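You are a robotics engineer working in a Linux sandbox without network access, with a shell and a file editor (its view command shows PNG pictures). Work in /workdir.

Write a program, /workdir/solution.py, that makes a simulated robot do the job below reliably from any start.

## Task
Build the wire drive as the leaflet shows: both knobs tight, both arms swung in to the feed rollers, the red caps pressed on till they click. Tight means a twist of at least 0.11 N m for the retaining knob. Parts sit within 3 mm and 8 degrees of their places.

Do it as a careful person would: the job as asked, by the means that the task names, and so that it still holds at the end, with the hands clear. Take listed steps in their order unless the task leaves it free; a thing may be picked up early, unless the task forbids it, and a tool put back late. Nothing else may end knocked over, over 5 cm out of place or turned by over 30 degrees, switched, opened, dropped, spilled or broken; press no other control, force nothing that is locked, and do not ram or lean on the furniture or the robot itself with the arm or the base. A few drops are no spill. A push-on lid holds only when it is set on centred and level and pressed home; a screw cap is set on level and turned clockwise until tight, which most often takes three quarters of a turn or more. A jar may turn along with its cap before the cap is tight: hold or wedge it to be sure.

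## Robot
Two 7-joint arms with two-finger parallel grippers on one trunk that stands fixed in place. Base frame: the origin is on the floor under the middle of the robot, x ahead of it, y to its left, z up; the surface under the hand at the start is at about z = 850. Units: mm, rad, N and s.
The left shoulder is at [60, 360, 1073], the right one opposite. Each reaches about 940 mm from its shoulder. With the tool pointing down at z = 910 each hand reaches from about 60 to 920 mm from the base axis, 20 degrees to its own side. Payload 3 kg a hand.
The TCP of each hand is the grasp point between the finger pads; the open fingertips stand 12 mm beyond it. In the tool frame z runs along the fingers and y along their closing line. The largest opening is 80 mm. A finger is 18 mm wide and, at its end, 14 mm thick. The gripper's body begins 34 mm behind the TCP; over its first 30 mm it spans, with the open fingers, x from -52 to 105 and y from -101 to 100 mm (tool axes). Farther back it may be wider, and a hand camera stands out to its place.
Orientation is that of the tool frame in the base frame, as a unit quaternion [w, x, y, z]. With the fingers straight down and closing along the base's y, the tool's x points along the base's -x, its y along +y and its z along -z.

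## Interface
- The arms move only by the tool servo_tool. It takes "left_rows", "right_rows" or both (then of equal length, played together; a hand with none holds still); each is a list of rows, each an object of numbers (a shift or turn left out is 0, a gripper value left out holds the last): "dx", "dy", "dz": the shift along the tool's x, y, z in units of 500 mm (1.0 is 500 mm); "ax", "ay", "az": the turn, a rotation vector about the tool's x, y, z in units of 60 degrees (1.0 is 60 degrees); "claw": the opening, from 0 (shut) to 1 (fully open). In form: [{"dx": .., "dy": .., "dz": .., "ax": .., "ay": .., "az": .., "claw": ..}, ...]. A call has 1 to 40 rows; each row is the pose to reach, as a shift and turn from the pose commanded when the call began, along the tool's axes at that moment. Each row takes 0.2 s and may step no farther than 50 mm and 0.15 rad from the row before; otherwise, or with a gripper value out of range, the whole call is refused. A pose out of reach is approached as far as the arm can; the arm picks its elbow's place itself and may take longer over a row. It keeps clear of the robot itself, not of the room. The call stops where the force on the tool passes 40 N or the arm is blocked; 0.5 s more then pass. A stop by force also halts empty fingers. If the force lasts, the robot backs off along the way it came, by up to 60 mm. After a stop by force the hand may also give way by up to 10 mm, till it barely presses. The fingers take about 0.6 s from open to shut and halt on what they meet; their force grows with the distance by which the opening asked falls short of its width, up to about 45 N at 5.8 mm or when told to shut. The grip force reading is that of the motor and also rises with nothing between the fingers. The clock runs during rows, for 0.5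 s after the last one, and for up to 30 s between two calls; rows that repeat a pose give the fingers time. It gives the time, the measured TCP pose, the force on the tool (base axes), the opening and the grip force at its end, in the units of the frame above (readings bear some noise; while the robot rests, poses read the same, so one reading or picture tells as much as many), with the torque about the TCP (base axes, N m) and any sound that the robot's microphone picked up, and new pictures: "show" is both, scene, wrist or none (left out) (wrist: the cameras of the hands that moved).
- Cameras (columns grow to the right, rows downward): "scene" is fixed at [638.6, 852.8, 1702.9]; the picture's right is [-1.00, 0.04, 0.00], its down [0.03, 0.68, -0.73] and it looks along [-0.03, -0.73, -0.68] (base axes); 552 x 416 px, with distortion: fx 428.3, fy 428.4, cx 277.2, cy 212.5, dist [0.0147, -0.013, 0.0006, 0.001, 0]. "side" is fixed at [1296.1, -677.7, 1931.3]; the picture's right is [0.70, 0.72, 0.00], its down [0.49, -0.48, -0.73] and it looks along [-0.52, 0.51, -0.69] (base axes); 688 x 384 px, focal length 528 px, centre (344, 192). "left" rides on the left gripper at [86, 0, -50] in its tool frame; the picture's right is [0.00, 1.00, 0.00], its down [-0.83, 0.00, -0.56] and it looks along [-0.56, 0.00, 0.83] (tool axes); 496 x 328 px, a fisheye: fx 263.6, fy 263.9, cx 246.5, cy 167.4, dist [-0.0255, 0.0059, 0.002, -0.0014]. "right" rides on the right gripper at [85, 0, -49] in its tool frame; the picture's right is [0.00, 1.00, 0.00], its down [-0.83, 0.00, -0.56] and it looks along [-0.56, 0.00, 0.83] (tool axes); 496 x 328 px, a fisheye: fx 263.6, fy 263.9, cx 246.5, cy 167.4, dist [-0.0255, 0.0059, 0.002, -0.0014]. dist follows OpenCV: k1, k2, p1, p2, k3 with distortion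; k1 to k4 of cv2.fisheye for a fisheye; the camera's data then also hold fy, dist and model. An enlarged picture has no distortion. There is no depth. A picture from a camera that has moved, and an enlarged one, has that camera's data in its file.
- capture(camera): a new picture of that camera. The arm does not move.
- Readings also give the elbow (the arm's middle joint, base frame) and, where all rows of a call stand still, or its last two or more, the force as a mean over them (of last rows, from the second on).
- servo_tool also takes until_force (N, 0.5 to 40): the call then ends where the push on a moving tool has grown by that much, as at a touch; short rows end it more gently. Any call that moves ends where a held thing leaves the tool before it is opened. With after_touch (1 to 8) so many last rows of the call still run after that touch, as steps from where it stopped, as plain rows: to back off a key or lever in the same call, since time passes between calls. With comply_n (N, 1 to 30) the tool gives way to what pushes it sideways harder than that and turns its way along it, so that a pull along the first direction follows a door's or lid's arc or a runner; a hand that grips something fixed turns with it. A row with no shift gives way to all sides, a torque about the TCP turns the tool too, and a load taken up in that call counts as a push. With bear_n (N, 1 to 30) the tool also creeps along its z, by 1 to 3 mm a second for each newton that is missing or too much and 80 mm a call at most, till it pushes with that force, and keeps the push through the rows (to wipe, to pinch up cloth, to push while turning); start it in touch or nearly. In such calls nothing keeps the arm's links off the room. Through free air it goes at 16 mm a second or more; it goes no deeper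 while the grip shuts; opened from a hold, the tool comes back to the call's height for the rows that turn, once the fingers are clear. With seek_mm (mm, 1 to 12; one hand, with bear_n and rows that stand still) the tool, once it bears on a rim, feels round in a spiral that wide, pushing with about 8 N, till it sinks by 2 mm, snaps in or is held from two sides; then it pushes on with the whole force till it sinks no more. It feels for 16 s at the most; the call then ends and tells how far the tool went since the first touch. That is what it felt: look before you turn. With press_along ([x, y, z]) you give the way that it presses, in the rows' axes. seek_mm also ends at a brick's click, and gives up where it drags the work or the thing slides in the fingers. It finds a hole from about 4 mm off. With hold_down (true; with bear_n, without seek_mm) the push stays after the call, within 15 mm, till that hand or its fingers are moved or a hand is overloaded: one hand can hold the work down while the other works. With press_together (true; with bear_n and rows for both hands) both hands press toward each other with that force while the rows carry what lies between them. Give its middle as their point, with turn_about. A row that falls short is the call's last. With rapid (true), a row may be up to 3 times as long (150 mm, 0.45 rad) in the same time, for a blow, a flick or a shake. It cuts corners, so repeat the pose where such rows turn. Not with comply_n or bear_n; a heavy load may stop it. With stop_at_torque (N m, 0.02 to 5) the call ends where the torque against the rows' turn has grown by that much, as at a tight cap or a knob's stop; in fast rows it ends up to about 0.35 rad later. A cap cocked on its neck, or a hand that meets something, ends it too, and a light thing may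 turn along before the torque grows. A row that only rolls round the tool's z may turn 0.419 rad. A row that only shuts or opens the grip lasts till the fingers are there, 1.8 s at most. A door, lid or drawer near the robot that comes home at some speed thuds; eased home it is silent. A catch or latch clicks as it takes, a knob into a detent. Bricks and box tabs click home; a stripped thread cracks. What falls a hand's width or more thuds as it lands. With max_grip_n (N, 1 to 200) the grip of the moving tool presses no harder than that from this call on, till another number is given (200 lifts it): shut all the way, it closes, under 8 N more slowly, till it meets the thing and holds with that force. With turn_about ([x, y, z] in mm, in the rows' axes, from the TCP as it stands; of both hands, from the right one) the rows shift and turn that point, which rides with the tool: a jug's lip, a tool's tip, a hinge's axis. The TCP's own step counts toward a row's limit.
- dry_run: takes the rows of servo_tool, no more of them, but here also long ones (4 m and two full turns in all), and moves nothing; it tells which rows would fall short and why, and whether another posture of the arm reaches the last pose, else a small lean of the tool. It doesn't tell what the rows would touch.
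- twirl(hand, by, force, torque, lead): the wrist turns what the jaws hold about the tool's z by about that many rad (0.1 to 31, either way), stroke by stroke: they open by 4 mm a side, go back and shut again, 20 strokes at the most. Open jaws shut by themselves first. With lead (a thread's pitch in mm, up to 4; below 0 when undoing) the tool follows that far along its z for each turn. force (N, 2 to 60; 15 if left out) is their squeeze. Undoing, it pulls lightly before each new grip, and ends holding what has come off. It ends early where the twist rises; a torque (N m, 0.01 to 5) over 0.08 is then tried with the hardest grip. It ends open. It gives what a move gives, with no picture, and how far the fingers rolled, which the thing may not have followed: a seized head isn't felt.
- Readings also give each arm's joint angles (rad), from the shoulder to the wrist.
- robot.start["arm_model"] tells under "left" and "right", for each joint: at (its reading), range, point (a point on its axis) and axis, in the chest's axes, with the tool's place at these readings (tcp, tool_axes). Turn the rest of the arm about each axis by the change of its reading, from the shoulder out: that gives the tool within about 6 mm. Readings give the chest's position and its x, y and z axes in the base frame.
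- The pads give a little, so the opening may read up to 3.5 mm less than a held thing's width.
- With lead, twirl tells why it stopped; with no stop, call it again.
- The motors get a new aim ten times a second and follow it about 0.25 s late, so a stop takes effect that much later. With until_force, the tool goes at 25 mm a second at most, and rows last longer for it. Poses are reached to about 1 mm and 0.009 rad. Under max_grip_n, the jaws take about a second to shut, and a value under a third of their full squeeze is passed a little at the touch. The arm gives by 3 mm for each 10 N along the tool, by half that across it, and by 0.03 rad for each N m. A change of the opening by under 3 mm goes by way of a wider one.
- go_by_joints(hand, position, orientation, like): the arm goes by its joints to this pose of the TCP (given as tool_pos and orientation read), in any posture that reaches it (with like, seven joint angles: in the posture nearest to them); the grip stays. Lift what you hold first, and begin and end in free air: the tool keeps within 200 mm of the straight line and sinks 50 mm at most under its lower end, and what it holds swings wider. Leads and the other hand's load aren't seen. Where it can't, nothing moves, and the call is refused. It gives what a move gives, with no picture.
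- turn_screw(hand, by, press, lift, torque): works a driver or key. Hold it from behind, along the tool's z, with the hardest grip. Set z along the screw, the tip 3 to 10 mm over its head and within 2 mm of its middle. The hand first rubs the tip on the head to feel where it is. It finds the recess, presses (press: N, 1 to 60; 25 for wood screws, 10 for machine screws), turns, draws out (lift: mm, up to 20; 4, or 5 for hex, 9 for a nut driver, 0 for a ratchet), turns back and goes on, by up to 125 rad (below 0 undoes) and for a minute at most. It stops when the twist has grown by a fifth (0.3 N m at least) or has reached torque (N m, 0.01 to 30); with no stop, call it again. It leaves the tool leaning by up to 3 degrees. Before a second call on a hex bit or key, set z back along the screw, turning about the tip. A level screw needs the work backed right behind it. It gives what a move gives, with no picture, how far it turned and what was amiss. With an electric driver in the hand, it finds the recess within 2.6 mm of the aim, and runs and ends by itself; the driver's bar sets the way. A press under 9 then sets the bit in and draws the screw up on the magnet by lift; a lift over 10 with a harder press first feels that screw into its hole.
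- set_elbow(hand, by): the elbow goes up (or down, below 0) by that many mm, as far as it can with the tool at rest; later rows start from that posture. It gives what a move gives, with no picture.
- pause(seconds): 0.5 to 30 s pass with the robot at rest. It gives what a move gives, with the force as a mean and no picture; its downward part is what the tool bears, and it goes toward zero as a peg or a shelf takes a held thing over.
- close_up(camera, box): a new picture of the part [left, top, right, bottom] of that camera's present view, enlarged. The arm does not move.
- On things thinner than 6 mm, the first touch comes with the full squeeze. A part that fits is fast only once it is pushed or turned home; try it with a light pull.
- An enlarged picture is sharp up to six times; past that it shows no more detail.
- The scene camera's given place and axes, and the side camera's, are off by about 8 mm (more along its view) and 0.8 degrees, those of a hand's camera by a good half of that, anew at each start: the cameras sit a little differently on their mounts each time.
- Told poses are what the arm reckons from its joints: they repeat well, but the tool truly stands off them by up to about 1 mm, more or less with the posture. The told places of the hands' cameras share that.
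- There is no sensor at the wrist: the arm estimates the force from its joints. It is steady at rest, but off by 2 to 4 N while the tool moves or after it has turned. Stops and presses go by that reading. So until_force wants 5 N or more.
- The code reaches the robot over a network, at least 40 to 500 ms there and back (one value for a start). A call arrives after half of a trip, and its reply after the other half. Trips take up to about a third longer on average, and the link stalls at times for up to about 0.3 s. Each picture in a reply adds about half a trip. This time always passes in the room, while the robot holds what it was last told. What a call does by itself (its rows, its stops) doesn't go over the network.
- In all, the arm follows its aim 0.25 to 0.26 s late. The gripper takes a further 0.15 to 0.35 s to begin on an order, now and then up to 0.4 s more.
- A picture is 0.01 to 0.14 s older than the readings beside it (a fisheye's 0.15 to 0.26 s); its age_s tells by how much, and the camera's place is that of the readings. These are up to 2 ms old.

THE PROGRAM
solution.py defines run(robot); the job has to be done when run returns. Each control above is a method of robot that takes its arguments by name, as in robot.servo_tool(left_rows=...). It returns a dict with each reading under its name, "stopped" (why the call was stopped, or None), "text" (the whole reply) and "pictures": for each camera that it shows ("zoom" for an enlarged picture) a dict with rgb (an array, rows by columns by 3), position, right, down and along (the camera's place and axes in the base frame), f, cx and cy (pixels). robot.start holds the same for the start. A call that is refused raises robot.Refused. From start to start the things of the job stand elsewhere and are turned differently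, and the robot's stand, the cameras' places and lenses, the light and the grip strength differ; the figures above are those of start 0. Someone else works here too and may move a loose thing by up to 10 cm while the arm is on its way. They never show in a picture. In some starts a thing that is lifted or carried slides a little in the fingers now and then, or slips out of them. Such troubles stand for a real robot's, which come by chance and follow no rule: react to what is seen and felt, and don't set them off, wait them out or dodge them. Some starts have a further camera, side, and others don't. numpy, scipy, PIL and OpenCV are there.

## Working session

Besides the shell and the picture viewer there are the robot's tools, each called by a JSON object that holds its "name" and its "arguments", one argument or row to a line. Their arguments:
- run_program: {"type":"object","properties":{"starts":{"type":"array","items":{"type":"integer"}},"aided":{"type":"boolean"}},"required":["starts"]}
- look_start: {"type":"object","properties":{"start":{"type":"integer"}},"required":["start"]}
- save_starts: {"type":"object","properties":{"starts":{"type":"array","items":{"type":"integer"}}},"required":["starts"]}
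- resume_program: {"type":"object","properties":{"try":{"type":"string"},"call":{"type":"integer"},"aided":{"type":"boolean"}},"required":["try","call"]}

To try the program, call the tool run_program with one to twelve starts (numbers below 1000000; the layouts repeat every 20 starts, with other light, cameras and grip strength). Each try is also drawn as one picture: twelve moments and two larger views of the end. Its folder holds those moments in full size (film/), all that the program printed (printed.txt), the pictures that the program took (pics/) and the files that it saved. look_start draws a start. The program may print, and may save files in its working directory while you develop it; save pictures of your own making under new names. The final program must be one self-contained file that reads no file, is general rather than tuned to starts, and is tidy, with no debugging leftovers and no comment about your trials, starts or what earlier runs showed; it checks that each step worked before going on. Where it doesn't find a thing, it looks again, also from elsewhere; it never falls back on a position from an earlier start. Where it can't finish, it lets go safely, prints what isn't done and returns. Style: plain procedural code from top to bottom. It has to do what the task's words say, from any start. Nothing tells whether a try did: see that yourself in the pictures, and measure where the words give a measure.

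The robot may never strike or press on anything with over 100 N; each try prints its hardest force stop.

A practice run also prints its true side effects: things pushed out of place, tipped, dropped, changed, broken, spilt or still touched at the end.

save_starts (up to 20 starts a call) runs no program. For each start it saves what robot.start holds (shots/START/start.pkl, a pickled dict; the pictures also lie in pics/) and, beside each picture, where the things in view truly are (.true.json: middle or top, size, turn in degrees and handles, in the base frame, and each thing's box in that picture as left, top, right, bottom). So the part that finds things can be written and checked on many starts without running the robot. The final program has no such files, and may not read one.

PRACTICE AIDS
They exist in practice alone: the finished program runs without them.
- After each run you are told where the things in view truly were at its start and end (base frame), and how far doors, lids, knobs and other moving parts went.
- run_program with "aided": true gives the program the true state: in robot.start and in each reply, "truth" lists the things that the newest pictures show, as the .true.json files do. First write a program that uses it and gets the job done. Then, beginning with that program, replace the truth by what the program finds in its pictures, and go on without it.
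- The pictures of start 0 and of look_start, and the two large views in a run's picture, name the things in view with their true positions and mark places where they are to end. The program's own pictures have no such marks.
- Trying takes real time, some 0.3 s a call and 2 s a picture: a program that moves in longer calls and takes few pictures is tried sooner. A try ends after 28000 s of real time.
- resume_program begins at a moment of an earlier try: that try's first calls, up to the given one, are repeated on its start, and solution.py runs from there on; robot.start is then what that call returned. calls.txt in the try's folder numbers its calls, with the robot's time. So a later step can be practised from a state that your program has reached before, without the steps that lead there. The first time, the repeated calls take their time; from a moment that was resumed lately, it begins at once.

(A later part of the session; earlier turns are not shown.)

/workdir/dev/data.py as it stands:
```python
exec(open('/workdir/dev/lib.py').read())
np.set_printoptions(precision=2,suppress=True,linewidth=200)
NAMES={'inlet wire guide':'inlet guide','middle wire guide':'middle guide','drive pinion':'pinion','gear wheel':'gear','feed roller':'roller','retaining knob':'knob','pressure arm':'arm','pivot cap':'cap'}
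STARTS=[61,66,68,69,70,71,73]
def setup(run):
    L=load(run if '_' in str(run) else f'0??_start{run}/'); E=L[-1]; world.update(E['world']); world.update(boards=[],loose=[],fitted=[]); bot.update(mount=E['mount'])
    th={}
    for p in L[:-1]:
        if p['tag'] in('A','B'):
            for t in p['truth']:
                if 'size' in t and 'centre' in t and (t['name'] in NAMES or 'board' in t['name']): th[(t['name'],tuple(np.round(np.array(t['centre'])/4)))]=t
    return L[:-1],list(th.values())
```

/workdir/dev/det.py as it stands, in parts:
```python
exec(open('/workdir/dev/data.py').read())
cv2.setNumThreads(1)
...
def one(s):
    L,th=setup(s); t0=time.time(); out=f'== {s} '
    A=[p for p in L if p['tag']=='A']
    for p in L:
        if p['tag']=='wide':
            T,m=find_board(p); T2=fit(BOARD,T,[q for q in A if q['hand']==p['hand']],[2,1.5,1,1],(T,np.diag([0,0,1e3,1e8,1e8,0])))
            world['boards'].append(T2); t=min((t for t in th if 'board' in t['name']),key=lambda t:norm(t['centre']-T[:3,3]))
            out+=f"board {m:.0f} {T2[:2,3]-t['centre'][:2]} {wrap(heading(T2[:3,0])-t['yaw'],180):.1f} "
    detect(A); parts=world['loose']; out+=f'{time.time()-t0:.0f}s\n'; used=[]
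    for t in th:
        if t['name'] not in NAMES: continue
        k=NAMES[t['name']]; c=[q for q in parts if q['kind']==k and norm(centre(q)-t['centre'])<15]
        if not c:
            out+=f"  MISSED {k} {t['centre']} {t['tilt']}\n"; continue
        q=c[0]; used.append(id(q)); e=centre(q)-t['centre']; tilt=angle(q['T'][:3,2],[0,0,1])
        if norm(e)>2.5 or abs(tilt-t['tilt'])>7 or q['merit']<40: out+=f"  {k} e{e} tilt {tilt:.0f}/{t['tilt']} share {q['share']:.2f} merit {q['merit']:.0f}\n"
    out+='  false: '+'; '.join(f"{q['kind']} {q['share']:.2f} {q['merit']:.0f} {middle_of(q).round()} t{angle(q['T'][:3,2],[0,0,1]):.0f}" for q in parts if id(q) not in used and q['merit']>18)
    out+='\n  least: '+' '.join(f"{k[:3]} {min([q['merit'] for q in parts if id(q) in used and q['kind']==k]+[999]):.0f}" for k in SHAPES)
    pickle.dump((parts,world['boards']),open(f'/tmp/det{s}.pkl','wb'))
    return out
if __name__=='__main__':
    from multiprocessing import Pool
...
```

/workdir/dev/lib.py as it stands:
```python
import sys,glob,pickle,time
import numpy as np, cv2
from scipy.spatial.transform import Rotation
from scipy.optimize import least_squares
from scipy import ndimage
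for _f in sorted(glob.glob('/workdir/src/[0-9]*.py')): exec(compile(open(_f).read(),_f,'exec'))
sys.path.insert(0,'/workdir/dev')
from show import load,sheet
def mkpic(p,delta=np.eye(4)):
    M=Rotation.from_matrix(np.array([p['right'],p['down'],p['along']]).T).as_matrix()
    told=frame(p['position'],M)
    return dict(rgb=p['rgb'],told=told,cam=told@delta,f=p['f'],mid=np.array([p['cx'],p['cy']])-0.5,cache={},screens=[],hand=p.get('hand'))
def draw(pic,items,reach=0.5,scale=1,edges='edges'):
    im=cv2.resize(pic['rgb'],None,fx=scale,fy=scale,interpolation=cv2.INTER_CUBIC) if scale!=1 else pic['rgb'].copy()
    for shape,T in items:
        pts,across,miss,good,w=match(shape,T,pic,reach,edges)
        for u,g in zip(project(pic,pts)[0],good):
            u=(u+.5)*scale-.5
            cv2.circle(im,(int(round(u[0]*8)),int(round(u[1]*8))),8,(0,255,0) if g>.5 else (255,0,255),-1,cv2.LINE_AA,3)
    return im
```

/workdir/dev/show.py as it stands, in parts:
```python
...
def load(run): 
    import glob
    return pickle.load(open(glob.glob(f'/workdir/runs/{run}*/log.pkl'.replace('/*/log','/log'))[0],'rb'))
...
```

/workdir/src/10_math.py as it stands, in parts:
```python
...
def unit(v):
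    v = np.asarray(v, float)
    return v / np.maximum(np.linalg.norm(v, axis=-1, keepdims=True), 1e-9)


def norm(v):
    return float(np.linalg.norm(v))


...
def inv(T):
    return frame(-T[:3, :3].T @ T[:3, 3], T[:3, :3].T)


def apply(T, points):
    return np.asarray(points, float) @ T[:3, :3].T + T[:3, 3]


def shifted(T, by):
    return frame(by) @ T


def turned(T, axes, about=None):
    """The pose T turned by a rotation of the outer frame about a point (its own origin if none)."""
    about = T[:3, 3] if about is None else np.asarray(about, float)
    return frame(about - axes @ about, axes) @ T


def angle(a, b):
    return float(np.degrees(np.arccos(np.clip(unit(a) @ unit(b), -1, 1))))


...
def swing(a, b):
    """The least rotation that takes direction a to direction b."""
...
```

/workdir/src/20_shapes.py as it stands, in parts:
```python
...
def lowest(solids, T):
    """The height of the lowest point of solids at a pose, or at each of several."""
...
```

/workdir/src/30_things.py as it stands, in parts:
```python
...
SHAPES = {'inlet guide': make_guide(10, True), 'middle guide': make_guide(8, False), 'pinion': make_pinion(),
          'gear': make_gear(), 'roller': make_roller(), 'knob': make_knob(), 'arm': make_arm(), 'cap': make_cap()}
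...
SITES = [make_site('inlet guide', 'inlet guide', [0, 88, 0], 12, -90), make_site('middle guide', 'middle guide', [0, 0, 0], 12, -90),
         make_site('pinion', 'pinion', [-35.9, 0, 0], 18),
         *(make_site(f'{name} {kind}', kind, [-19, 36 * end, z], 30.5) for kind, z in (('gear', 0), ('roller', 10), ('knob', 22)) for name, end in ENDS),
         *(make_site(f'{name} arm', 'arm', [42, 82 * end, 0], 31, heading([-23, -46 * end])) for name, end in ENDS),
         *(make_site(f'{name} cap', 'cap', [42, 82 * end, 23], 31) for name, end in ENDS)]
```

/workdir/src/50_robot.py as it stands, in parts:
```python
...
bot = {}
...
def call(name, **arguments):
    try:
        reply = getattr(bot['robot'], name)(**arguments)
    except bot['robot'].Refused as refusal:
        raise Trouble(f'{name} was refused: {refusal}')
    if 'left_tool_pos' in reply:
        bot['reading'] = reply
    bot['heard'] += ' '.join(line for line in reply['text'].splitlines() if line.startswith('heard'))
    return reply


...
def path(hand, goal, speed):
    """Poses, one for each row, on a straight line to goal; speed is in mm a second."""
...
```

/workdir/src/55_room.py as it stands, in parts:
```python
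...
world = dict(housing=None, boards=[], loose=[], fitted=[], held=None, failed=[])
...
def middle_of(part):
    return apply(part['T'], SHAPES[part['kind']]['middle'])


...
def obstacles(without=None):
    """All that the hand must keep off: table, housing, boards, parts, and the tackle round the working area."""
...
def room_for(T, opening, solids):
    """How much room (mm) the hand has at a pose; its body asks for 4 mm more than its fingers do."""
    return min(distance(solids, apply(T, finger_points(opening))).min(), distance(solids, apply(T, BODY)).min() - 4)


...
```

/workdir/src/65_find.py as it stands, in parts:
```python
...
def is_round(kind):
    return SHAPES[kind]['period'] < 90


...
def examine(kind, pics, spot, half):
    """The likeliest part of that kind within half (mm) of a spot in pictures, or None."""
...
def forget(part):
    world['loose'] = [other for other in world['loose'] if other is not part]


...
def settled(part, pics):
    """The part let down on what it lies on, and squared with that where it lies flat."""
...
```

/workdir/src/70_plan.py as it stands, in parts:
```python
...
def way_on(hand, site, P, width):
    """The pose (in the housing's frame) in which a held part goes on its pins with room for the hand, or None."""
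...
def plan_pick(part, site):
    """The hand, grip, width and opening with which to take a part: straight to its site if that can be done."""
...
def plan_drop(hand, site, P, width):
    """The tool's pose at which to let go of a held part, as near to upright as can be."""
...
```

```bash
cd /workdir && cat > dev/plan.py <<'E'
exec(open('/workdir/dev/data.py').read())
cv2.setNumThreads(1)
import os
def settle_flat(kind,T):
    up=T[2,:3]; flats=[[0,0,1],[0,0,-1]]+([unit(up*[1,1,0])] if is_round(kind) else [*np.eye(3)[:2],*-np.eye(3)[:2]])
    f=max(flats,key=lambda f:up@f); fl=lowest(SHAPES[kind]['solids'],T); T=turned(T,swing(T[:3,:3]@f,[0,0,1]),apply(T,SHAPES[kind]['middle']))
    return shifted(T,[0,0,fl-lowest(SHAPES[kind]['solids'],T)])
def one(s):
    L,th=setup(s); E=load(f'0??_start{s}/')[-1]; out=f'== {s}\n'; world['boards']=pickle.load(open(f'/tmp/det{s}.pkl','rb'))[1]; C={}
    class R: start=E['start']
    bot.update(robot=R,reading=dict(E['reading'])); world.update(held=None,failed=[])
    f=f'/tmp/parts{s}.pkl'
    if not os.path.exists(f):
        for p in L:
            if p['tag'].startswith('C '): C.setdefault((p['tag'][2:],tuple(p['point'].round(1))),[]).append(p)
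        pickle.dump([settled(examine(k,pics,np.array(c),14),pics) for (k,c),pics in C.items()],open(f,'wb'))
    world['loose']=pickle.load(open(f,'rb'))
    for site in SITES:
        kind=site['kind']; place=apply(world['housing'],site['seat'][:3,3]*[1,3,1]); t0=time.time()
        part=min((p for p in world['loose'] if p['kind']==kind),key=lambda p:norm(middle_of(p)-place)); o=f" {site['name']:13}"
        try:
          for n in range(5):
            hand,G,width,opening=plan_pick(part,site); g=part['T']@G; forget(part); bot['reading'][hand+'_tool_pos']=g[:3,3]
            h=[h for h in SHAPES[kind]['holds'] if h['width']==width][0]
            o+=f" | t{angle(part['T'][:3,2],[0,0,1]):.0f} {hand[0]} lean{angle(g[:3,2],[0,0,-1])*np.sign(g[2,0]):.0f} w{width}+{opening-width}"
            P=inv(G); seat=way_on(hand,site,P,width) if angle(P[:3,2],[0,0,-1])<3 else None
            if seat is not None:
                o+=f" ON room {room_for(world['housing']@seat@G,width+7,obstacles()):.1f}"; world['fitted'].append(dict(kind=kind,T=world['housing']@site['seat'],merit=np.inf)); break
            d=plan_drop(hand,site,P,width); T=d@P
            o+=f" drop lean{angle(d[:3,2],[0,0,-1])*np.sign(d[2,0]):.0f} t{angle(T[:3,2],[0,0,1]):.0f} at{(T[:2,3]-world['housing'][:2,3]).round()}"
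            part=dict(kind=kind,T=settle_flat(kind,T),merit=99); world['loose'].append(part)
        except Trouble as e: o+=f' TROUBLE {e}'
        if 'drop' in o or 'TROUBLE' in o or '-a' in sys.argv or 'lean0' not in o.replace('-','') or '+14' not in o: out+=o+f' {time.time()-t0:.0f}s\n'
    return out
if __name__=='__main__':
    from multiprocessing import Pool
    for o in Pool(2).imap(one,[int(a) for a in sys.argv[1:] if a[0]!='-'] or STARTS): print(o,end='',flush=True)
E
export OMP_NUM_THREADS=1 OPENBLAS_NUM_THREADS=1; time python3 dev/plan.py -a 61; time python3 dev/plan.py 66 68 69 70 71 73
```

```text
== 61
 inlet guide   | t0 l lean-0 w26+14 ON room 6.1 0s
 middle guide  | t0 r lean12 w26+14 drop lean12 t0 at[ 10. 280.] | t0 l lean0 w16+14 ON room 8.7 1s
 pinion        | t36 l lean36 w20+14 ON room 6.5 0s
 first gear    | t0 r lean0 w41+14 ON room 1.8 1s
 second gear   | t44 r lean44 w41+14 ON room 1.8 1s
 first roller  | t0 r lean0 w37+14 ON room 2.3 1s
 second roller | t0 r lean-0 w37+14 ON room 2.7 1s
 first knob    | t0 r lean0 w28+14 ON room 2.6 1s
 second knob   | t0 r lean0 w28+14 ON room 2.6 1s
 first arm     | t0 l lean0 w22+14 ON room 2.0 1s
 second arm    | t0 r lean0 w22+14 ON room 3.0 1s
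 first cap     | t0 l lean0 w20+14 ON room 4.8 1s
 second cap    | t90 r lean-0 w20+14 drop lean0 t90 at[ -45. -346.] | t90 r lean48 w20+14 drop lean-33 t9 at[ -51. -340.] | t0 r lean-0 w20+14 ON room 4.8 2s
== 66
 middle guide  | t90 r lean-30 w16+14 drop lean57 t3 at[ -90. -341.] | t0 r lean0 w16+14 ON room 8.7 1s
 first gear    | t49 l lean-15 w41+14 drop lean48 t1 at[-70. 260.] | t0 l lean0 w41+14 ON room 1.8 2s
 second roller | t31 r lean31 w37+14 ON room 2.7 1s
 second knob   | t180 r lean48 w28+14 drop lean-33 t99 at[ -80. -357.] | t90 r lean48 w28+14 drop lean-33 t9 at[ -71. -360.] | t0 r lean-0 w28+14 ON room 2.6 3s
== 68
 first gear    | t42 l lean12 w41+14 drop lean-30 t0 at[-50. 220.] | t0 l lean0 w41+14 ON room 1.8 3s
 second roller | t46 r lean46 w37+14 ON room 2.7 1s
 second knob   | t90 r lean48 w28+14 drop lean-33 t9 at[ -51. -259.] | t0 r lean0 w28+14 ON room 2.6 2s
== 69
 middle guide  | t90 r lean54 w16+14 drop lean-36 t0 at[ -70. -280.] | t0 r lean0 w16+14 ON room 8.7 1s
 second gear   | t27 l lean-27 w41+14 ON room 1.8 1s
 second cap    | t180 r lean48 w20+14 drop lean-33 t99 at[ -77. -358.] | t90 r lean-30 w20+14 drop lean42 t18 at[ -68. -362.] | t0 r lean-0 w20+14 ON room 4.8 2s
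== 70
 pinion        | t41 l lean-13 w37+14 drop lean39 t0 at[-111.  240.] | t0 l lean0 w20+14 ON room 6.5 8s
 second gear   | t25 l lean25 w41+14 ON room 1.8 1s
 second roller | t27 r lean27 w37+14 ON room 2.7 1s
 second cap    | t180 r lean-30 w20+14 drop lean57 t93 at[  52. -272.] | t90 r lean48 w20+14 drop lean-33 t9 at[  50. -279.] | t0 r lean0 w20+14 ON room 4.8 3s
== 71
 inlet guide   TROUBLE there is no way to grip the inlet guide 1s
 middle guide  | t90 r lean-30 w26+14 drop lean54 t6 at[ -52. -381.] | t0 r lean0 w16+14 ON room 8.7 1s
 second knob   | t90 r lean-30 w28+14 drop lean60 t0 at[ -72. -360.] | t0 r lean0 w28+14 ON room 2.6 1s
 second arm    | t26 r lean26 w22+14 ON room 10.6 1s
== 73
 first gear    | t39 l lean6 w41+14 drop lean39 t0 at[ 90. 240.] | t0 l lean-0 w41+14 ON room 1.8 2s
 first roller  | t0 r lean18 w37+14 drop lean15 t3 at[ -70. -260.] | t0 r lean-0 w37+14 ON room 2.3 4s
 second knob   | t180 r lean48 w28+14 drop lean-33 t99 at[ -42. -357.] | t90 r lean48 w28+14 drop lean-33 t9 at[ -32. -360.] | t0 r lean0 w28+14 ON room 2.6 3s
 second arm    | t16 r lean16 w22+14 ON room 3.0 0s
 first cap     | t90 l lean-18 w20+14 drop lean51 t21 at[-88. 318.] | t0 l lean-0 w20+14 ON room 4.8 2s
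real	0m30.284s
user	0m29.495s
sys	0m0.466s

real	1m44.475s
user	3m13.336s
sys	0m1.723s
```

```bash
cd /workdir && ls -la . src dev && wc -l src/*
```

```text
.:
total 5168
drwxr-xr-x  8 agent agent    4096 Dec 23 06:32 .
drwxr-xr-x 22 root  root     4096 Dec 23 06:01 ..
drwxr-xr-x  2 agent agent    4096 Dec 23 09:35 dev
-rw-r--r--  1 agent agent  605834 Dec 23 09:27 m.png
-rw-r--r--  1 agent agent  840898 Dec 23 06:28 m1.png
-rw-r--r--  1 agent agent 3715702 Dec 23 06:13 m2.png
drwxr-xr-x  2 agent agent    4096 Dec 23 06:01 pics
drwxr-xr-x 44 agent agent    4096 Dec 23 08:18 runs
drwxr-xr-x 22 agent agent    4096 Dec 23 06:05 shots
-rw-r--r--  1 agent agent   82840 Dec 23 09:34 solution.py
drwxr-xr-x  2 agent agent    4096 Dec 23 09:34 src
drwxr-xr-x  3 agent agent    4096 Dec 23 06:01 start0

dev:
total 152
drwxr-xr-x 2 agent agent 4096 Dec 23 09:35 .
drwxr-xr-x 8 agent agent 4096 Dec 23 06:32 ..
-rw-r--r-- 1 agent agent 1482 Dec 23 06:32 a.py
-rw-r--r-- 1 agent agent 1414 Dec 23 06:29 b.py
-rw-r--r-- 1 agent agent  753 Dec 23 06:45 build.py
-rw-r--r-- 1 agent agent 1914 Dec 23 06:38 c.py
-rw-r--r-- 1 agent agent  706 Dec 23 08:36 cal.py
-rw-r--r-- 1 agent agent  555 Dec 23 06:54 d.py
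-rw-r--r-- 1 agent agent  813 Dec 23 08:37 data.py
-rw-r--r-- 1 agent agent 1353 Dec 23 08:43 dbg.py
-rw-r--r-- 1 agent agent 1915 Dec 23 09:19 det.py
-rw-r--r-- 1 agent agent  629 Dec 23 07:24 e.py
-rw-r--r-- 1 agent agent 1432 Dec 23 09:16 exa.py
-rw-r--r-- 1 agent agent 1694 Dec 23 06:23 geo.py
-rw-r--r-- 1 agent agent 1606 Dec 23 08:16 hooks.py
-rw-r--r-- 1 agent agent 1083 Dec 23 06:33 lib.py
-rw-r--r-- 1 agent agent 2410 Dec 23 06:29 mk.py
-rw-r--r-- 1 agent agent  791 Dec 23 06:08 mont.py
-rw-r--r-- 1 agent agent 2652 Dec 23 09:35 plan.py
-rw-r--r-- 1 agent agent 1053 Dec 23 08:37 show.py
-rw-r--r-- 1 agent agent 1070 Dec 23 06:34 t_calib.py
-rw-r--r-- 1 agent agent 1144 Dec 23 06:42 t_phys.py
-rw-r--r-- 1 agent agent 4215 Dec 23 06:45 t_phys2.py
-rw-r--r-- 1 agent agent 4615 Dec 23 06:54 t_phys3.py
-rw-r--r-- 1 agent agent 3823 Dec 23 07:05 t_phys4.py
-rw-r--r-- 1 agent agent 5309 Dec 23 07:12 t_phys5.py
-rw-r--r-- 1 agent agent 5448 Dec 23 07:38 t_phys6.py
-rw-r--r-- 1 agent agent 4480 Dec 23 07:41 t_phys7.py
-rw-r--r-- 1 agent agent  786 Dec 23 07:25 t_survey.py
-rw-r--r-- 1 agent agent 1331 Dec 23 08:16 t_survey2.py
-rw-r--r-- 1 agent agent  735 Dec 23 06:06 truth_all.py
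-rw-r--r-- 1 agent agent  960 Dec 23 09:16 why.py
-rw-r--r-- 1 agent agent 3043 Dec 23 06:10 x_base.py

src:
total 124
drwxr-xr-x 2 agent agent  4096 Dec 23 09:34 .
drwxr-xr-x 8 agent agent  4096 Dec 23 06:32 ..
-rw-r--r-- 1 agent agent   451 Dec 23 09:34 00_head.py
-rw-r--r-- 1 agent agent  1708 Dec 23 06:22 10_math.py
-rw-r--r-- 1 agent agent  6297 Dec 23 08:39 20_shapes.py
-rw-r--r-- 1 agent agent  8911 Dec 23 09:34 30_things.py
-rw-r--r-- 1 agent agent  7353 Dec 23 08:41 40_fit.py
-rw-r--r-- 1 agent agent  4228 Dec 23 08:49 45_scan.py
-rw-r--r-- 1 agent agent  8886 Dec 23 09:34 50_robot.py
-rw-r--r-- 1 agent agent  4027 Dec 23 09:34 55_room.py
-rw-r--r-- 1 agent agent  4830 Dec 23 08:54 60_calibrate.py
-rw-r--r-- 1 agent agent 15309 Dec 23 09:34 65_find.py
-rw-r--r-- 1 agent agent  9238 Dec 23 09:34 70_plan.py
-rw-r--r-- 1 agent agent  4216 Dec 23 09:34 75_handle.py
-rw-r--r-- 1 agent agent  5614 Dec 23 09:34 80_install.py
-rw-r--r-- 1 agent agent  1772 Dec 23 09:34 90_run.py
   15 src/00_head.py
   78 src/10_math.py
  142 src/20_shapes.py
  150 src/30_things.py
  140 src/40_fit.py
   66 src/45_scan.py
  200 src/50_robot.py
   99 src/55_room.py
   86 src/60_calibrate.py
  299 src/65_find.py
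  158 src/70_plan.py
   97 src/75_handle.py
  126 src/80_install.py
   52 src/90_run.py
 1708 total
```

```bash
cd /workdir && cat src/00_head* src/10_math* src/20_shapes* src/30_things*
```

```text
"""Builds the wire drive of the leaflet.

The hand cameras are calibrated on the housing. Each part is then found by its edges, picked up, turned the right
way up if need be, measured in the fingers, put on its pins and checked. Lengths are in mm, angles in degrees.
"""
import contextlib
import itertools

import cv2
import numpy as np
from scipy import ndimage
from scipy.optimize import least_squares
from scipy.spatial.transform import Rotation


# ---------------------------------------------------------------- poses

def rot(vector):
    return cv2.Rodrigues(np.asarray(vector, float))[0]


def rotvec(matrix):
    return Rotation.from_matrix(matrix).as_rotvec()


def rx(degrees):
    return rot([np.radians(degrees), 0, 0])


def ry(degrees):
    return rot([0, np.radians(degrees), 0])


def rz(degrees):
    return rot([0, 0, np.radians(degrees)])


def unit(v):
    v = np.asarray(v, float)
    return v / np.maximum(np.linalg.norm(v, axis=-1, keepdims=True), 1e-9)


def norm(v):
    return float(np.linalg.norm(v))


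def frame(place=(0, 0, 0), axes=None):
    """A pose as a 4 x 4 matrix."""
    T = np.eye(4)
    T[:3, 3] = place
    if axes is not None:
        T[:3, :3] = axes
    return T


def inv(T):
    return frame(-T[:3, :3].T @ T[:3, 3], T[:3, :3].T)


def apply(T, points):
    return np.asarray(points, float) @ T[:3, :3].T + T[:3, 3]


def shifted(T, by):
    return frame(by) @ T


def turned(T, axes, about=None):
    """The pose T turned by a rotation of the outer frame about a point (its own origin if none)."""
    about = T[:3, 3] if about is None else np.asarray(about, float)
    return frame(about - axes @ about, axes) @ T


def angle(a, b):
    return float(np.degrees(np.arccos(np.clip(unit(a) @ unit(b), -1, 1))))


def heading(v):
    return float(np.degrees(np.arctan2(v[1], v[0])))


def wrap(degrees, period=360.0):
    return (degrees + period / 2) % period - period / 2


def swing(a, b):
    """The least rotation that takes direction a to direction b."""
    axis = np.cross(a, b)
    if norm(axis) < 1e-9:
        axis = np.cross(a, [0.6, 0.8, 0.01])
    return rot(unit(axis) * np.radians(angle(a, b)))


# ---------------------------------------------------------------- shapes
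# A shape is a list of solids (for hiding and for clearance) and a table of edge samples with the columns
# point, tangent, the normals of the two faces that meet there, length, and its sort.

SHARP, OUTLINE_ONLY, BUSY, PLAIN = 0, 1, 12, 13


def edge_rows(a, b, n1, n2, step, sort=SHARP):
    a, b = np.asarray(a, float), np.asarray(b, float)
    n = max(1, round(norm(b - a) / step))
    return [np.r_[a + (b - a) * (i + 0.5) / n, unit(b - a), n1, n2, norm(b - a) / n, sort] for i in range(n)]


def placed(rows, T):
    rows = np.array(rows)
    rows[:, :3] = apply(T, rows[:, :3])
    for i in (3, 6, 9):
        rows[:, i:i + 3] = rows[:, i:i + 3] @ T[:3, :3].T
    return rows


def lathe(profile, T=np.eye(4), step=1.5, hidden=()):
    """Edges of a body of revolution; its (radius, z) profile runs outward below and inward on top."""
    profile = np.array(profile, float)
    way = unit(np.diff(profile, axis=0))
    normals = np.c_[way[:, 1], -way[:, 0]]
    rows = []
    for i in range(1, len(profile) - 1):
        r, z = profile[i]
        n = max(12, round(2 * np.pi * r / step))
        for a in np.arange(n) * 2 * np.pi / n if i not in hidden else []:
            c, s = np.cos(a), np.sin(a)
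            faces = [(q * c, q * s, w) for q, w in normals[i - 1:i + 1]]
            rows.append(np.r_[r * c, r * s, z, -s, c, 0, faces[0], faces[1], 2 * np.pi * r / n, SHARP])
    for (r0, z0), (r1, z1), (q, w) in zip(profile, profile[1:], normals):
        if q > 0.5 and z1 - z0 > 1.9:
            for a in np.arange(48) * np.pi / 24:
                c, s = np.cos(a), np.sin(a)
                faces = [(q * np.cos(a + d), q * np.sin(a + d), w) for d in (-np.pi / 48, np.pi / 48)]
                rows += edge_rows([r0 * c, r0 * s, z0], [r1 * c, r1 * s, z1], *faces, 1.5 * step, OUTLINE_ONLY)
    return placed(rows, T)


def prism(outline, z0, z1, step=1.5, posts=None):
    """Edges of an upright prism on an anticlockwise outline; posts picks the corners with upright edges."""
    outline = np.array(outline, float)
    way = unit(np.roll(outline, -1, 0) - outline)
    normals = np.c_[way[:, 1], -way[:, 0], np.zeros(len(way))]
    rows = []
    for i, (a, b) in enumerate(zip(outline, np.roll(outline, -1, 0))):
        rows += edge_rows([*a, z1], [*b, z1], normals[i], [0, 0, 1], step)
        rows += edge_rows([*a, z0], [*b, z0], normals[i], [0, 0, -1], step)
        if posts is None or posts(i):
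            rows += edge_rows([*a, z0], [*a, z1], normals[i - 1], normals[i], step if posts is None else 3 * step)
    return np.array(rows)


def block(lo, hi, step=1.5):
    return prism([(lo[0], lo[1]), (hi[0], lo[1]), (hi[0], hi[1]), (lo[0], hi[1])], lo[2], hi[2], step)


def seam(x, y, z):
    """A level line round a block of these half widths."""
    corners = [(-x, -y, z), (x, -y, z), (x, y, z), (-x, y, z)]
    normals = [(0, -1, 0), (1, 0, 0), (0, 1, 0), (-1, 0, 0)]
    return np.array([r for i, n in enumerate(normals) for r in edge_rows(corners[i], corners[(i + 1) % 4], n, n, 1.5)])


def ring(radius, centre, normal):
    """A circle on a face: the mouth of a hole or a mark."""
    rows = lathe([(radius + 1, 0), (radius, 0), (radius - 1, 0)], frame(centre, swing([0, 0, 1], normal)), 1.2)
    return rows


def teeth(count, root, tip, z0, z1, root_half, tip_half):
    outline = []
    for k in range(count):
        for r, y in ((root, -root_half), (tip, -tip_half), (tip, tip_half), (root, root_half)):
            outline.append((rz(360 * k / count) @ [r, y, 0])[:2])
    return prism(outline, z0, z1, 2.0, lambda i: i % 4 in (1, 2))


def fringe(radius, height):
    """How a toothed wheel looks, however it is turned: busy round the rim, plain on the faces."""
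    rows, length = [], radius * np.pi / 12
    for way, along, up in (rz(a).T for a in range(0, 360, 10)):
        rows.append(np.r_[radius * way + up * height / 2, along, way, way, length, BUSY])
        for level, normal in (0 * up, -up), (height * up, up):
            rows.append(np.r_[radius * way + level, along, normal, normal, length, BUSY])
            rows.append(np.r_[(radius - 5) * way + level, along, normal, normal, length, PLAIN])
    return np.array(rows)


def cylinder(radius, z0, z1, T=np.eye(4)):
    return True, inv(T @ frame([0, 0, (z0 + z1) / 2])), np.array([radius, radius, (z1 - z0) / 2])


def box(lo, hi, T=np.eye(4)):
    return False, inv(T @ frame(np.add(lo, hi) / 2)), np.subtract(hi, lo) / 2.0


def moved(solids, T):
    back = inv(T)
    return [(is_round, into @ back, half) for is_round, into, half in solids]


def distance(solids, points):
    """Distance of each point from the nearest solid, below 0 inside it."""
    best = np.full(len(points), 1e3)
    for is_round, into, half in solids:
        p = np.abs(apply(into, points))
        d = np.c_[np.hypot(p[:, 0], p[:, 1]) - half[0], p[:, 2] - half[2]] if is_round else p - half
        best = np.minimum(best, np.linalg.norm(np.maximum(d, 0), axis=1) + np.minimum(d.max(1), 0))
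    return best


def lowest(solids, T):
    """The height of the lowest point of solids at a pose, or at each of several."""
    levels = []
    for is_round, into, half in solids:
        row = (T @ inv(into))[..., 2, :]
        wide = np.hypot(row[..., 0], row[..., 1]) * half[0] if is_round else np.abs(row[..., :2]) @ half[:2]
        levels.append(row[..., 3] - np.abs(row[..., 2]) * half[2] - wide)
    return np.min(levels, axis=0)


def hidden_by(solids, points, eye, shrink):
    """Which points have a solid, made smaller by shrink, between them and the eye."""
    hidden = np.zeros(len(points), bool)
    for is_round, into, half in solids:
        p, half = apply(into, points), half - shrink
        d = apply(into, eye) - p
        d[np.abs(d) < 1e-9] = 1e-9
        near, far = -p / d - half / np.abs(d), -p / d + half / np.abs(d)
        if is_round:
            a, b = d[:, 0] ** 2 + d[:, 1] ** 2, p[:, 0] * d[:, 0] + p[:, 1] * d[:, 1]
            reach = np.sqrt(np.maximum(b * b - a * (p[:, 0] ** 2 + p[:, 1] ** 2 - half[0] ** 2), 0))
            near[:, :2], far[:, :2] = ((-b - reach) / a)[:, None], ((-b + reach) / a)[:, None]
        hidden |= np.maximum(near.max(1), 0) < np.minimum(far.min(1), 1)
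    return hidden


# ---------------------------------------------------------------- the things of the job
# A part's frame has its origin in the middle of its foot, z up. The housing's has it in the middle of the plate's top.

def make_shape(edges, solids, rough=None, pattern=None, two_faced=False, **more):
    """edges are for the last fit, rough ones for the first, and the pattern is what a search looks for."""
    return dict(edges=np.vstack(edges), rough=np.vstack(rough or edges), pattern=np.vstack(pattern or rough or edges),
                solids=solids, two_faced=two_faced, **more)


def hold(width, z0, z1, aim, broad=0.0, T=np.eye(4)):
    """A place for the pads: they close along y of T, that far apart, on a patch from z0 to z1, aimed at a height."""
    patch = [[x, 0, z] for x in np.linspace(-broad, broad, 9 if broad else 1) for z in np.arange(z0 + 0.25, z1, 0.5)]
    return dict(T=T, width=width, aim=aim, patch=np.array(patch), height=z1 - z0, spins=range(0, 360, 180 if broad else 10))


def rest(lie, step=360, span=360, leans=False):
    """A way to lie on a level face, with the turns about the upright that a search has to try."""
    return dict(axes=[rz(yaw) @ lie for yaw in range(0, span, step)], leans=leans)


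def stud(x, y, radius, height, bevel):
    return lathe([(radius + 1, 0), (radius, 0), (radius, height - bevel), (radius - bevel, height), (0, height)],
                 frame([x, y, 0]), 1.0, hidden=(1,))


def drum(radius, z0, z1, T=np.eye(4)):
    return lathe([(0, z0), (radius, z0), (radius, z1), (0, z1)], T, 2.0)


def make_housing():
    edges = [block([-69.5, -119.5, -7.3], [69.5, 119.5, -0.7], 12.0), block([-11.8, -111.8, 0], [11.8, -86.2, 26.8], 6.0)]
    rough = [block([-70, -120, -8], [70, 120, 0], 6.0), block([-12, -112, 0], [12, -86, 27], 4.0)]
    solids = [box([-70, -120, -8], [70, 120, 0]), box([-62, -112, -50], [62, 112, -8]), box([-12, -112, 0], [12, -86, 27]),
              cylinder(17, 60, 96, frame([0, 50, -28], ry(90)))]
    for x, y in itertools.product((-60, 60), (-110, 110)):
        edges.append(lathe([(5, 0), (4.2, 0), (4.2, 0.5), (0, 0.5)], frame([x, y, 0]), 0.8))
        rough.append(ring(4.2, [x, y, 0], [0, 0, 1]))
    for pin in [(-35.9, 0, 5, 18, 1.2), (42, 82, 4, 31, 1.2), (42, -82, 4, 31, 1.2),
                *((x, y, 2.5, 12, 0.9) for x in (-7, 7) for y in (0, 88))]:
        edges.append(stud(*pin))
        solids.append(cylinder(pin[2], 0, pin[3], frame([pin[0], pin[1], 0])))
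    for y in (-36, 36):
        T = frame([-19, y, 0])
        edges.append(lathe([(6, 0), (5, 0), (5, 20.6), (4, 21.6), (3.95, 29.5), (3, 30.5), (0, 30.5)], T, 1.0, hidden=(1,)))
        solids += [cylinder(5, 0, 21, T), cylinder(4, 21, 30.5, T)]
    wire = frame([0, 0, 16], rx(-90))
    edges += [lathe([(0, -86), (4, -86), (4, -63), (2, -61), (0, -61)], wire, hidden=(1,)),
              lathe([(0, -134), (10, -134), (10, -112), (0, -112)], wire, hidden=(1, 2))]
    rough += edges[-2:]
    solids += [cylinder(4, -86, -61, wire), cylinder(10, -134, -112, wire)]
    return make_shape(edges, solids, rough)


def make_guide(x, tube):
    edges = [block([-x + 0.15, -12.85, 0.1], [x - 0.15, 12.85, 29.9]), seam(x, 13, 12.9), ring(1.6, [-x, 0, 16], [-1, 0, 0]),
             *(ring(2.9, [0, y, 0], [0, 0, -1]) for y in (-7, 7))]
    solids = [box([-x, -13, 0], [x, 13, 30])]
    holds = [hold(26, 0, 30, 19, x)]
    if tube:
        holds.append(hold(38, 11, 21, 16, 4, frame([9, 0, 0], rz(90))))
        wire = frame([0, 0, 16], ry(90))
        edges.append(lathe([(5, x), (4, x), (4, 26), (2, 28), (0, 28)], wire))
        solids.append(cylinder(4, x, 27, wire))
    else:
        holds.append(hold(16, 0, 30, 19, 13, frame(axes=rz(90))))
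        edges.append(ring(1.6, [x, 0, 16], [1, 0, 0]))
    period = 360 if tube else 180
    rests = [rest(lie, 10, period, True) for lie in (rx(0), rx(90), ry(-90))] + [rest(ry(54), 15)] * tube
    return make_shape(edges, solids, holds=holds, rests=rests, tips=14, middle=[0, 0, 15], period=period,
                      flips=[rx(180)], colour='blue' if tube else 'brass')


def make_pinion():
    more = [lathe([(11, 10), (10, 10), (9.9, 19.9), (0, 20)], hidden=(1,)), ring(5.3, [0, 0, 20], [0, 0, 1]), ring(5.25, [0, 0, 0], [0, 0, -1])]
    return make_shape([teeth(25, 17.25, 20.2, 0, 10, 1.36, 0.64)] + more, [cylinder(18.4, 0, 10), cylinder(10, 10, 20)],
                      more, [fringe(18.6, 10)] + more, holds=[hold(20, 10, 20, 15), hold(37, 0, 10, 5)], tips=11.2,
                      rests=[rest(rx(0), leans=True), rest(rx(180), leans=True), rest(rx(90), 20), rest(rx(130), 30)],
                      middle=[0, 0, 5], period=360 / 25, flips=[rx(180)], colour='grey')


def make_gear():
    more = [ring(5.23, [0, 0, 10], [0, 0, 1]), ring(5.23, [0, 0, 0], [0, 0, -1])]
    return make_shape([teeth(28, 19.35, 22.2, 0, 10, 1.35, 0.63)] + more, [cylinder(20.5, 0, 10)],
                      more, [fringe(20.7, 10)] + more, holds=[hold(41, 0, 10, 5)], tips=1.8,
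                      rests=[rest(rx(0), leans=True), rest(rx(90), 15, 180)], middle=[0, 0, 5], period=360 / 28, flips=[], colour='grey',
                      two_faced=True)


def wheel(z, T=np.eye(4)):
    return lathe([(0, z), (17.9, z), (18.5, z + 0.6), (18.5, z + 5), (17.5, z + 6), (18.5, z + 7), (18.5, z + 11.4),
                  (17.9, z + 12), (0, z + 12)], T, hidden=(4,))


def make_roller():
    more = [ring(5.25, [0, 0, 12], [0, 0, 1]), ring(5.25, [0, 0, 0], [0, 0, -1])]
    return make_shape([wheel(0)] + more, [cylinder(18.4, 0, 12)], [drum(18.4, 0.2, 11.8)] + more, holds=[hold(37, 0, 12, 6)], tips=2.2,
                      rests=[rest(rx(0), leans=True), rest(rx(90), 15, 180)], middle=[0, 0, 6], period=0, flips=[], colour='grey',
                      two_faced=True)


def make_knob():
    edges = lathe([(4.35, 8), (4.35, 0.6), (4.95, 0), (8.4, 0), (9, 0.6), (9, 5), (13.5, 5), (14, 5.5), (14, 10.5), (13.5, 11),
                   (14, 11.5), (14, 17.5), (13.5, 18), (0, 18)], step=1.2, hidden=(9,))
    rough = lathe([(4.6, 8), (4.6, 0), (8.8, 0), (8.8, 5), (13.9, 5), (13.9, 11), (13.9, 18), (0, 18)])
    return make_shape([edges], [cylinder(8.9, 0, 5), cylinder(13.9, 5, 18)], [rough], holds=[hold(28, 5, 18, 11.5)], tips=9.5,
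                      rests=[rest(rx(0), leans=True), rest(rx(180), leans=True), rest(rx(90), 20), rest(rx(45), 30)],
                      middle=[0, 0, 11.5], period=0, flips=[rx(180)], colour='grey')


def make_arm():
    end = frame([ARM_LENGTH, 0, 0])
    more = [lathe([(4.25, 8), (4.25, 0), (10.9, 0), (10.9, 22), (4.25, 22), (4.25, 8)]), block([0, -8.9, 0.1], [ARM_LENGTH, 8.9, 8.4]),
            lathe([(6, 22), (5, 22), (5, 23.4), (0, 23.4)], end)]
    solids = [cylinder(11, 0, 22), box([0, -9, 0], [ARM_LENGTH, 9, 8.5]), cylinder(18.4, 10, 22, end), cylinder(9, 0, 10, end),
              cylinder(5, 22, 23.5, end)]
    return make_shape([wheel(10, end)] + more, solids, [drum(18.4, 10, 22, end)] + more, holds=[hold(22, 0, 22, 12)], tips=10,
                      rests=[rest(rx(0), 6, leans=True)] + [rest(rx(roll), 8) for roll in (90, 180, -90)],
                      middle=[32, 0, 12], period=360, flips=[], colour='green')


def make_cap():
    edges = lathe([(4.2, 8), (4.2, 0), (9.9, 0), (10, 8.3), (10, 14), (8, 16), (0, 16)], step=1.2)
    return make_shape([edges], [cylinder(9.9, 0, 14.4), cylinder(8.4, 14, 16)], holds=[hold(20, 0, 14, 8)], tips=3,
                      rests=[rest(rx(0), leans=True), rest(rx(180), leans=True), rest(rx(90), 20)],
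                      middle=[0, 0, 8], period=0, flips=[rx(180)], colour='red')


ARM_LENGTH = 51.45
PLATE_HEIGHT = 50.0
PLATE_SIZE = np.array([140.0, 240.0])
BOARD_SIZE = np.array([200.0, 260.0, 16.0])
HOUSING = make_housing()
BOARD = make_shape([block([-99.5, -129.5, 0], [99.5, 129.5, 15.5], 6.0)], [box([-100, -130, 0], [100, 130, 16])])
SHAPES = {'inlet guide': make_guide(10, True), 'middle guide': make_guide(8, False), 'pinion': make_pinion(),
          'gear': make_gear(), 'roller': make_roller(), 'knob': make_knob(), 'arm': make_arm(), 'cap': make_cap()}


def make_site(name, kind, place, top, yaw=0.0):
    """Where a part goes, in the housing's frame; top is the height of the pin that it goes over."""
    return dict(name=name, kind=kind, seat=frame(place, rz(yaw)), top=top)


ENDS = ('first', 1), ('second', -1)
SITES = [make_site('inlet guide', 'inlet guide', [0, 88, 0], 12, -90), make_site('middle guide', 'middle guide', [0, 0, 0], 12, -90),
         make_site('pinion', 'pinion', [-35.9, 0, 0], 18),
         *(make_site(f'{name} {kind}', kind, [-19, 36 * end, z], 30.5) for kind, z in (('gear', 0), ('roller', 10), ('knob', 22)) for name, end in ENDS),
         *(make_site(f'{name} arm', 'arm', [42, 82 * end, 0], 31, heading([-23, -46 * end])) for name, end in ENDS),
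         *(make_site(f'{name} cap', 'cap', [42, 82 * end, 23], 31) for name, end in ENDS)]
```

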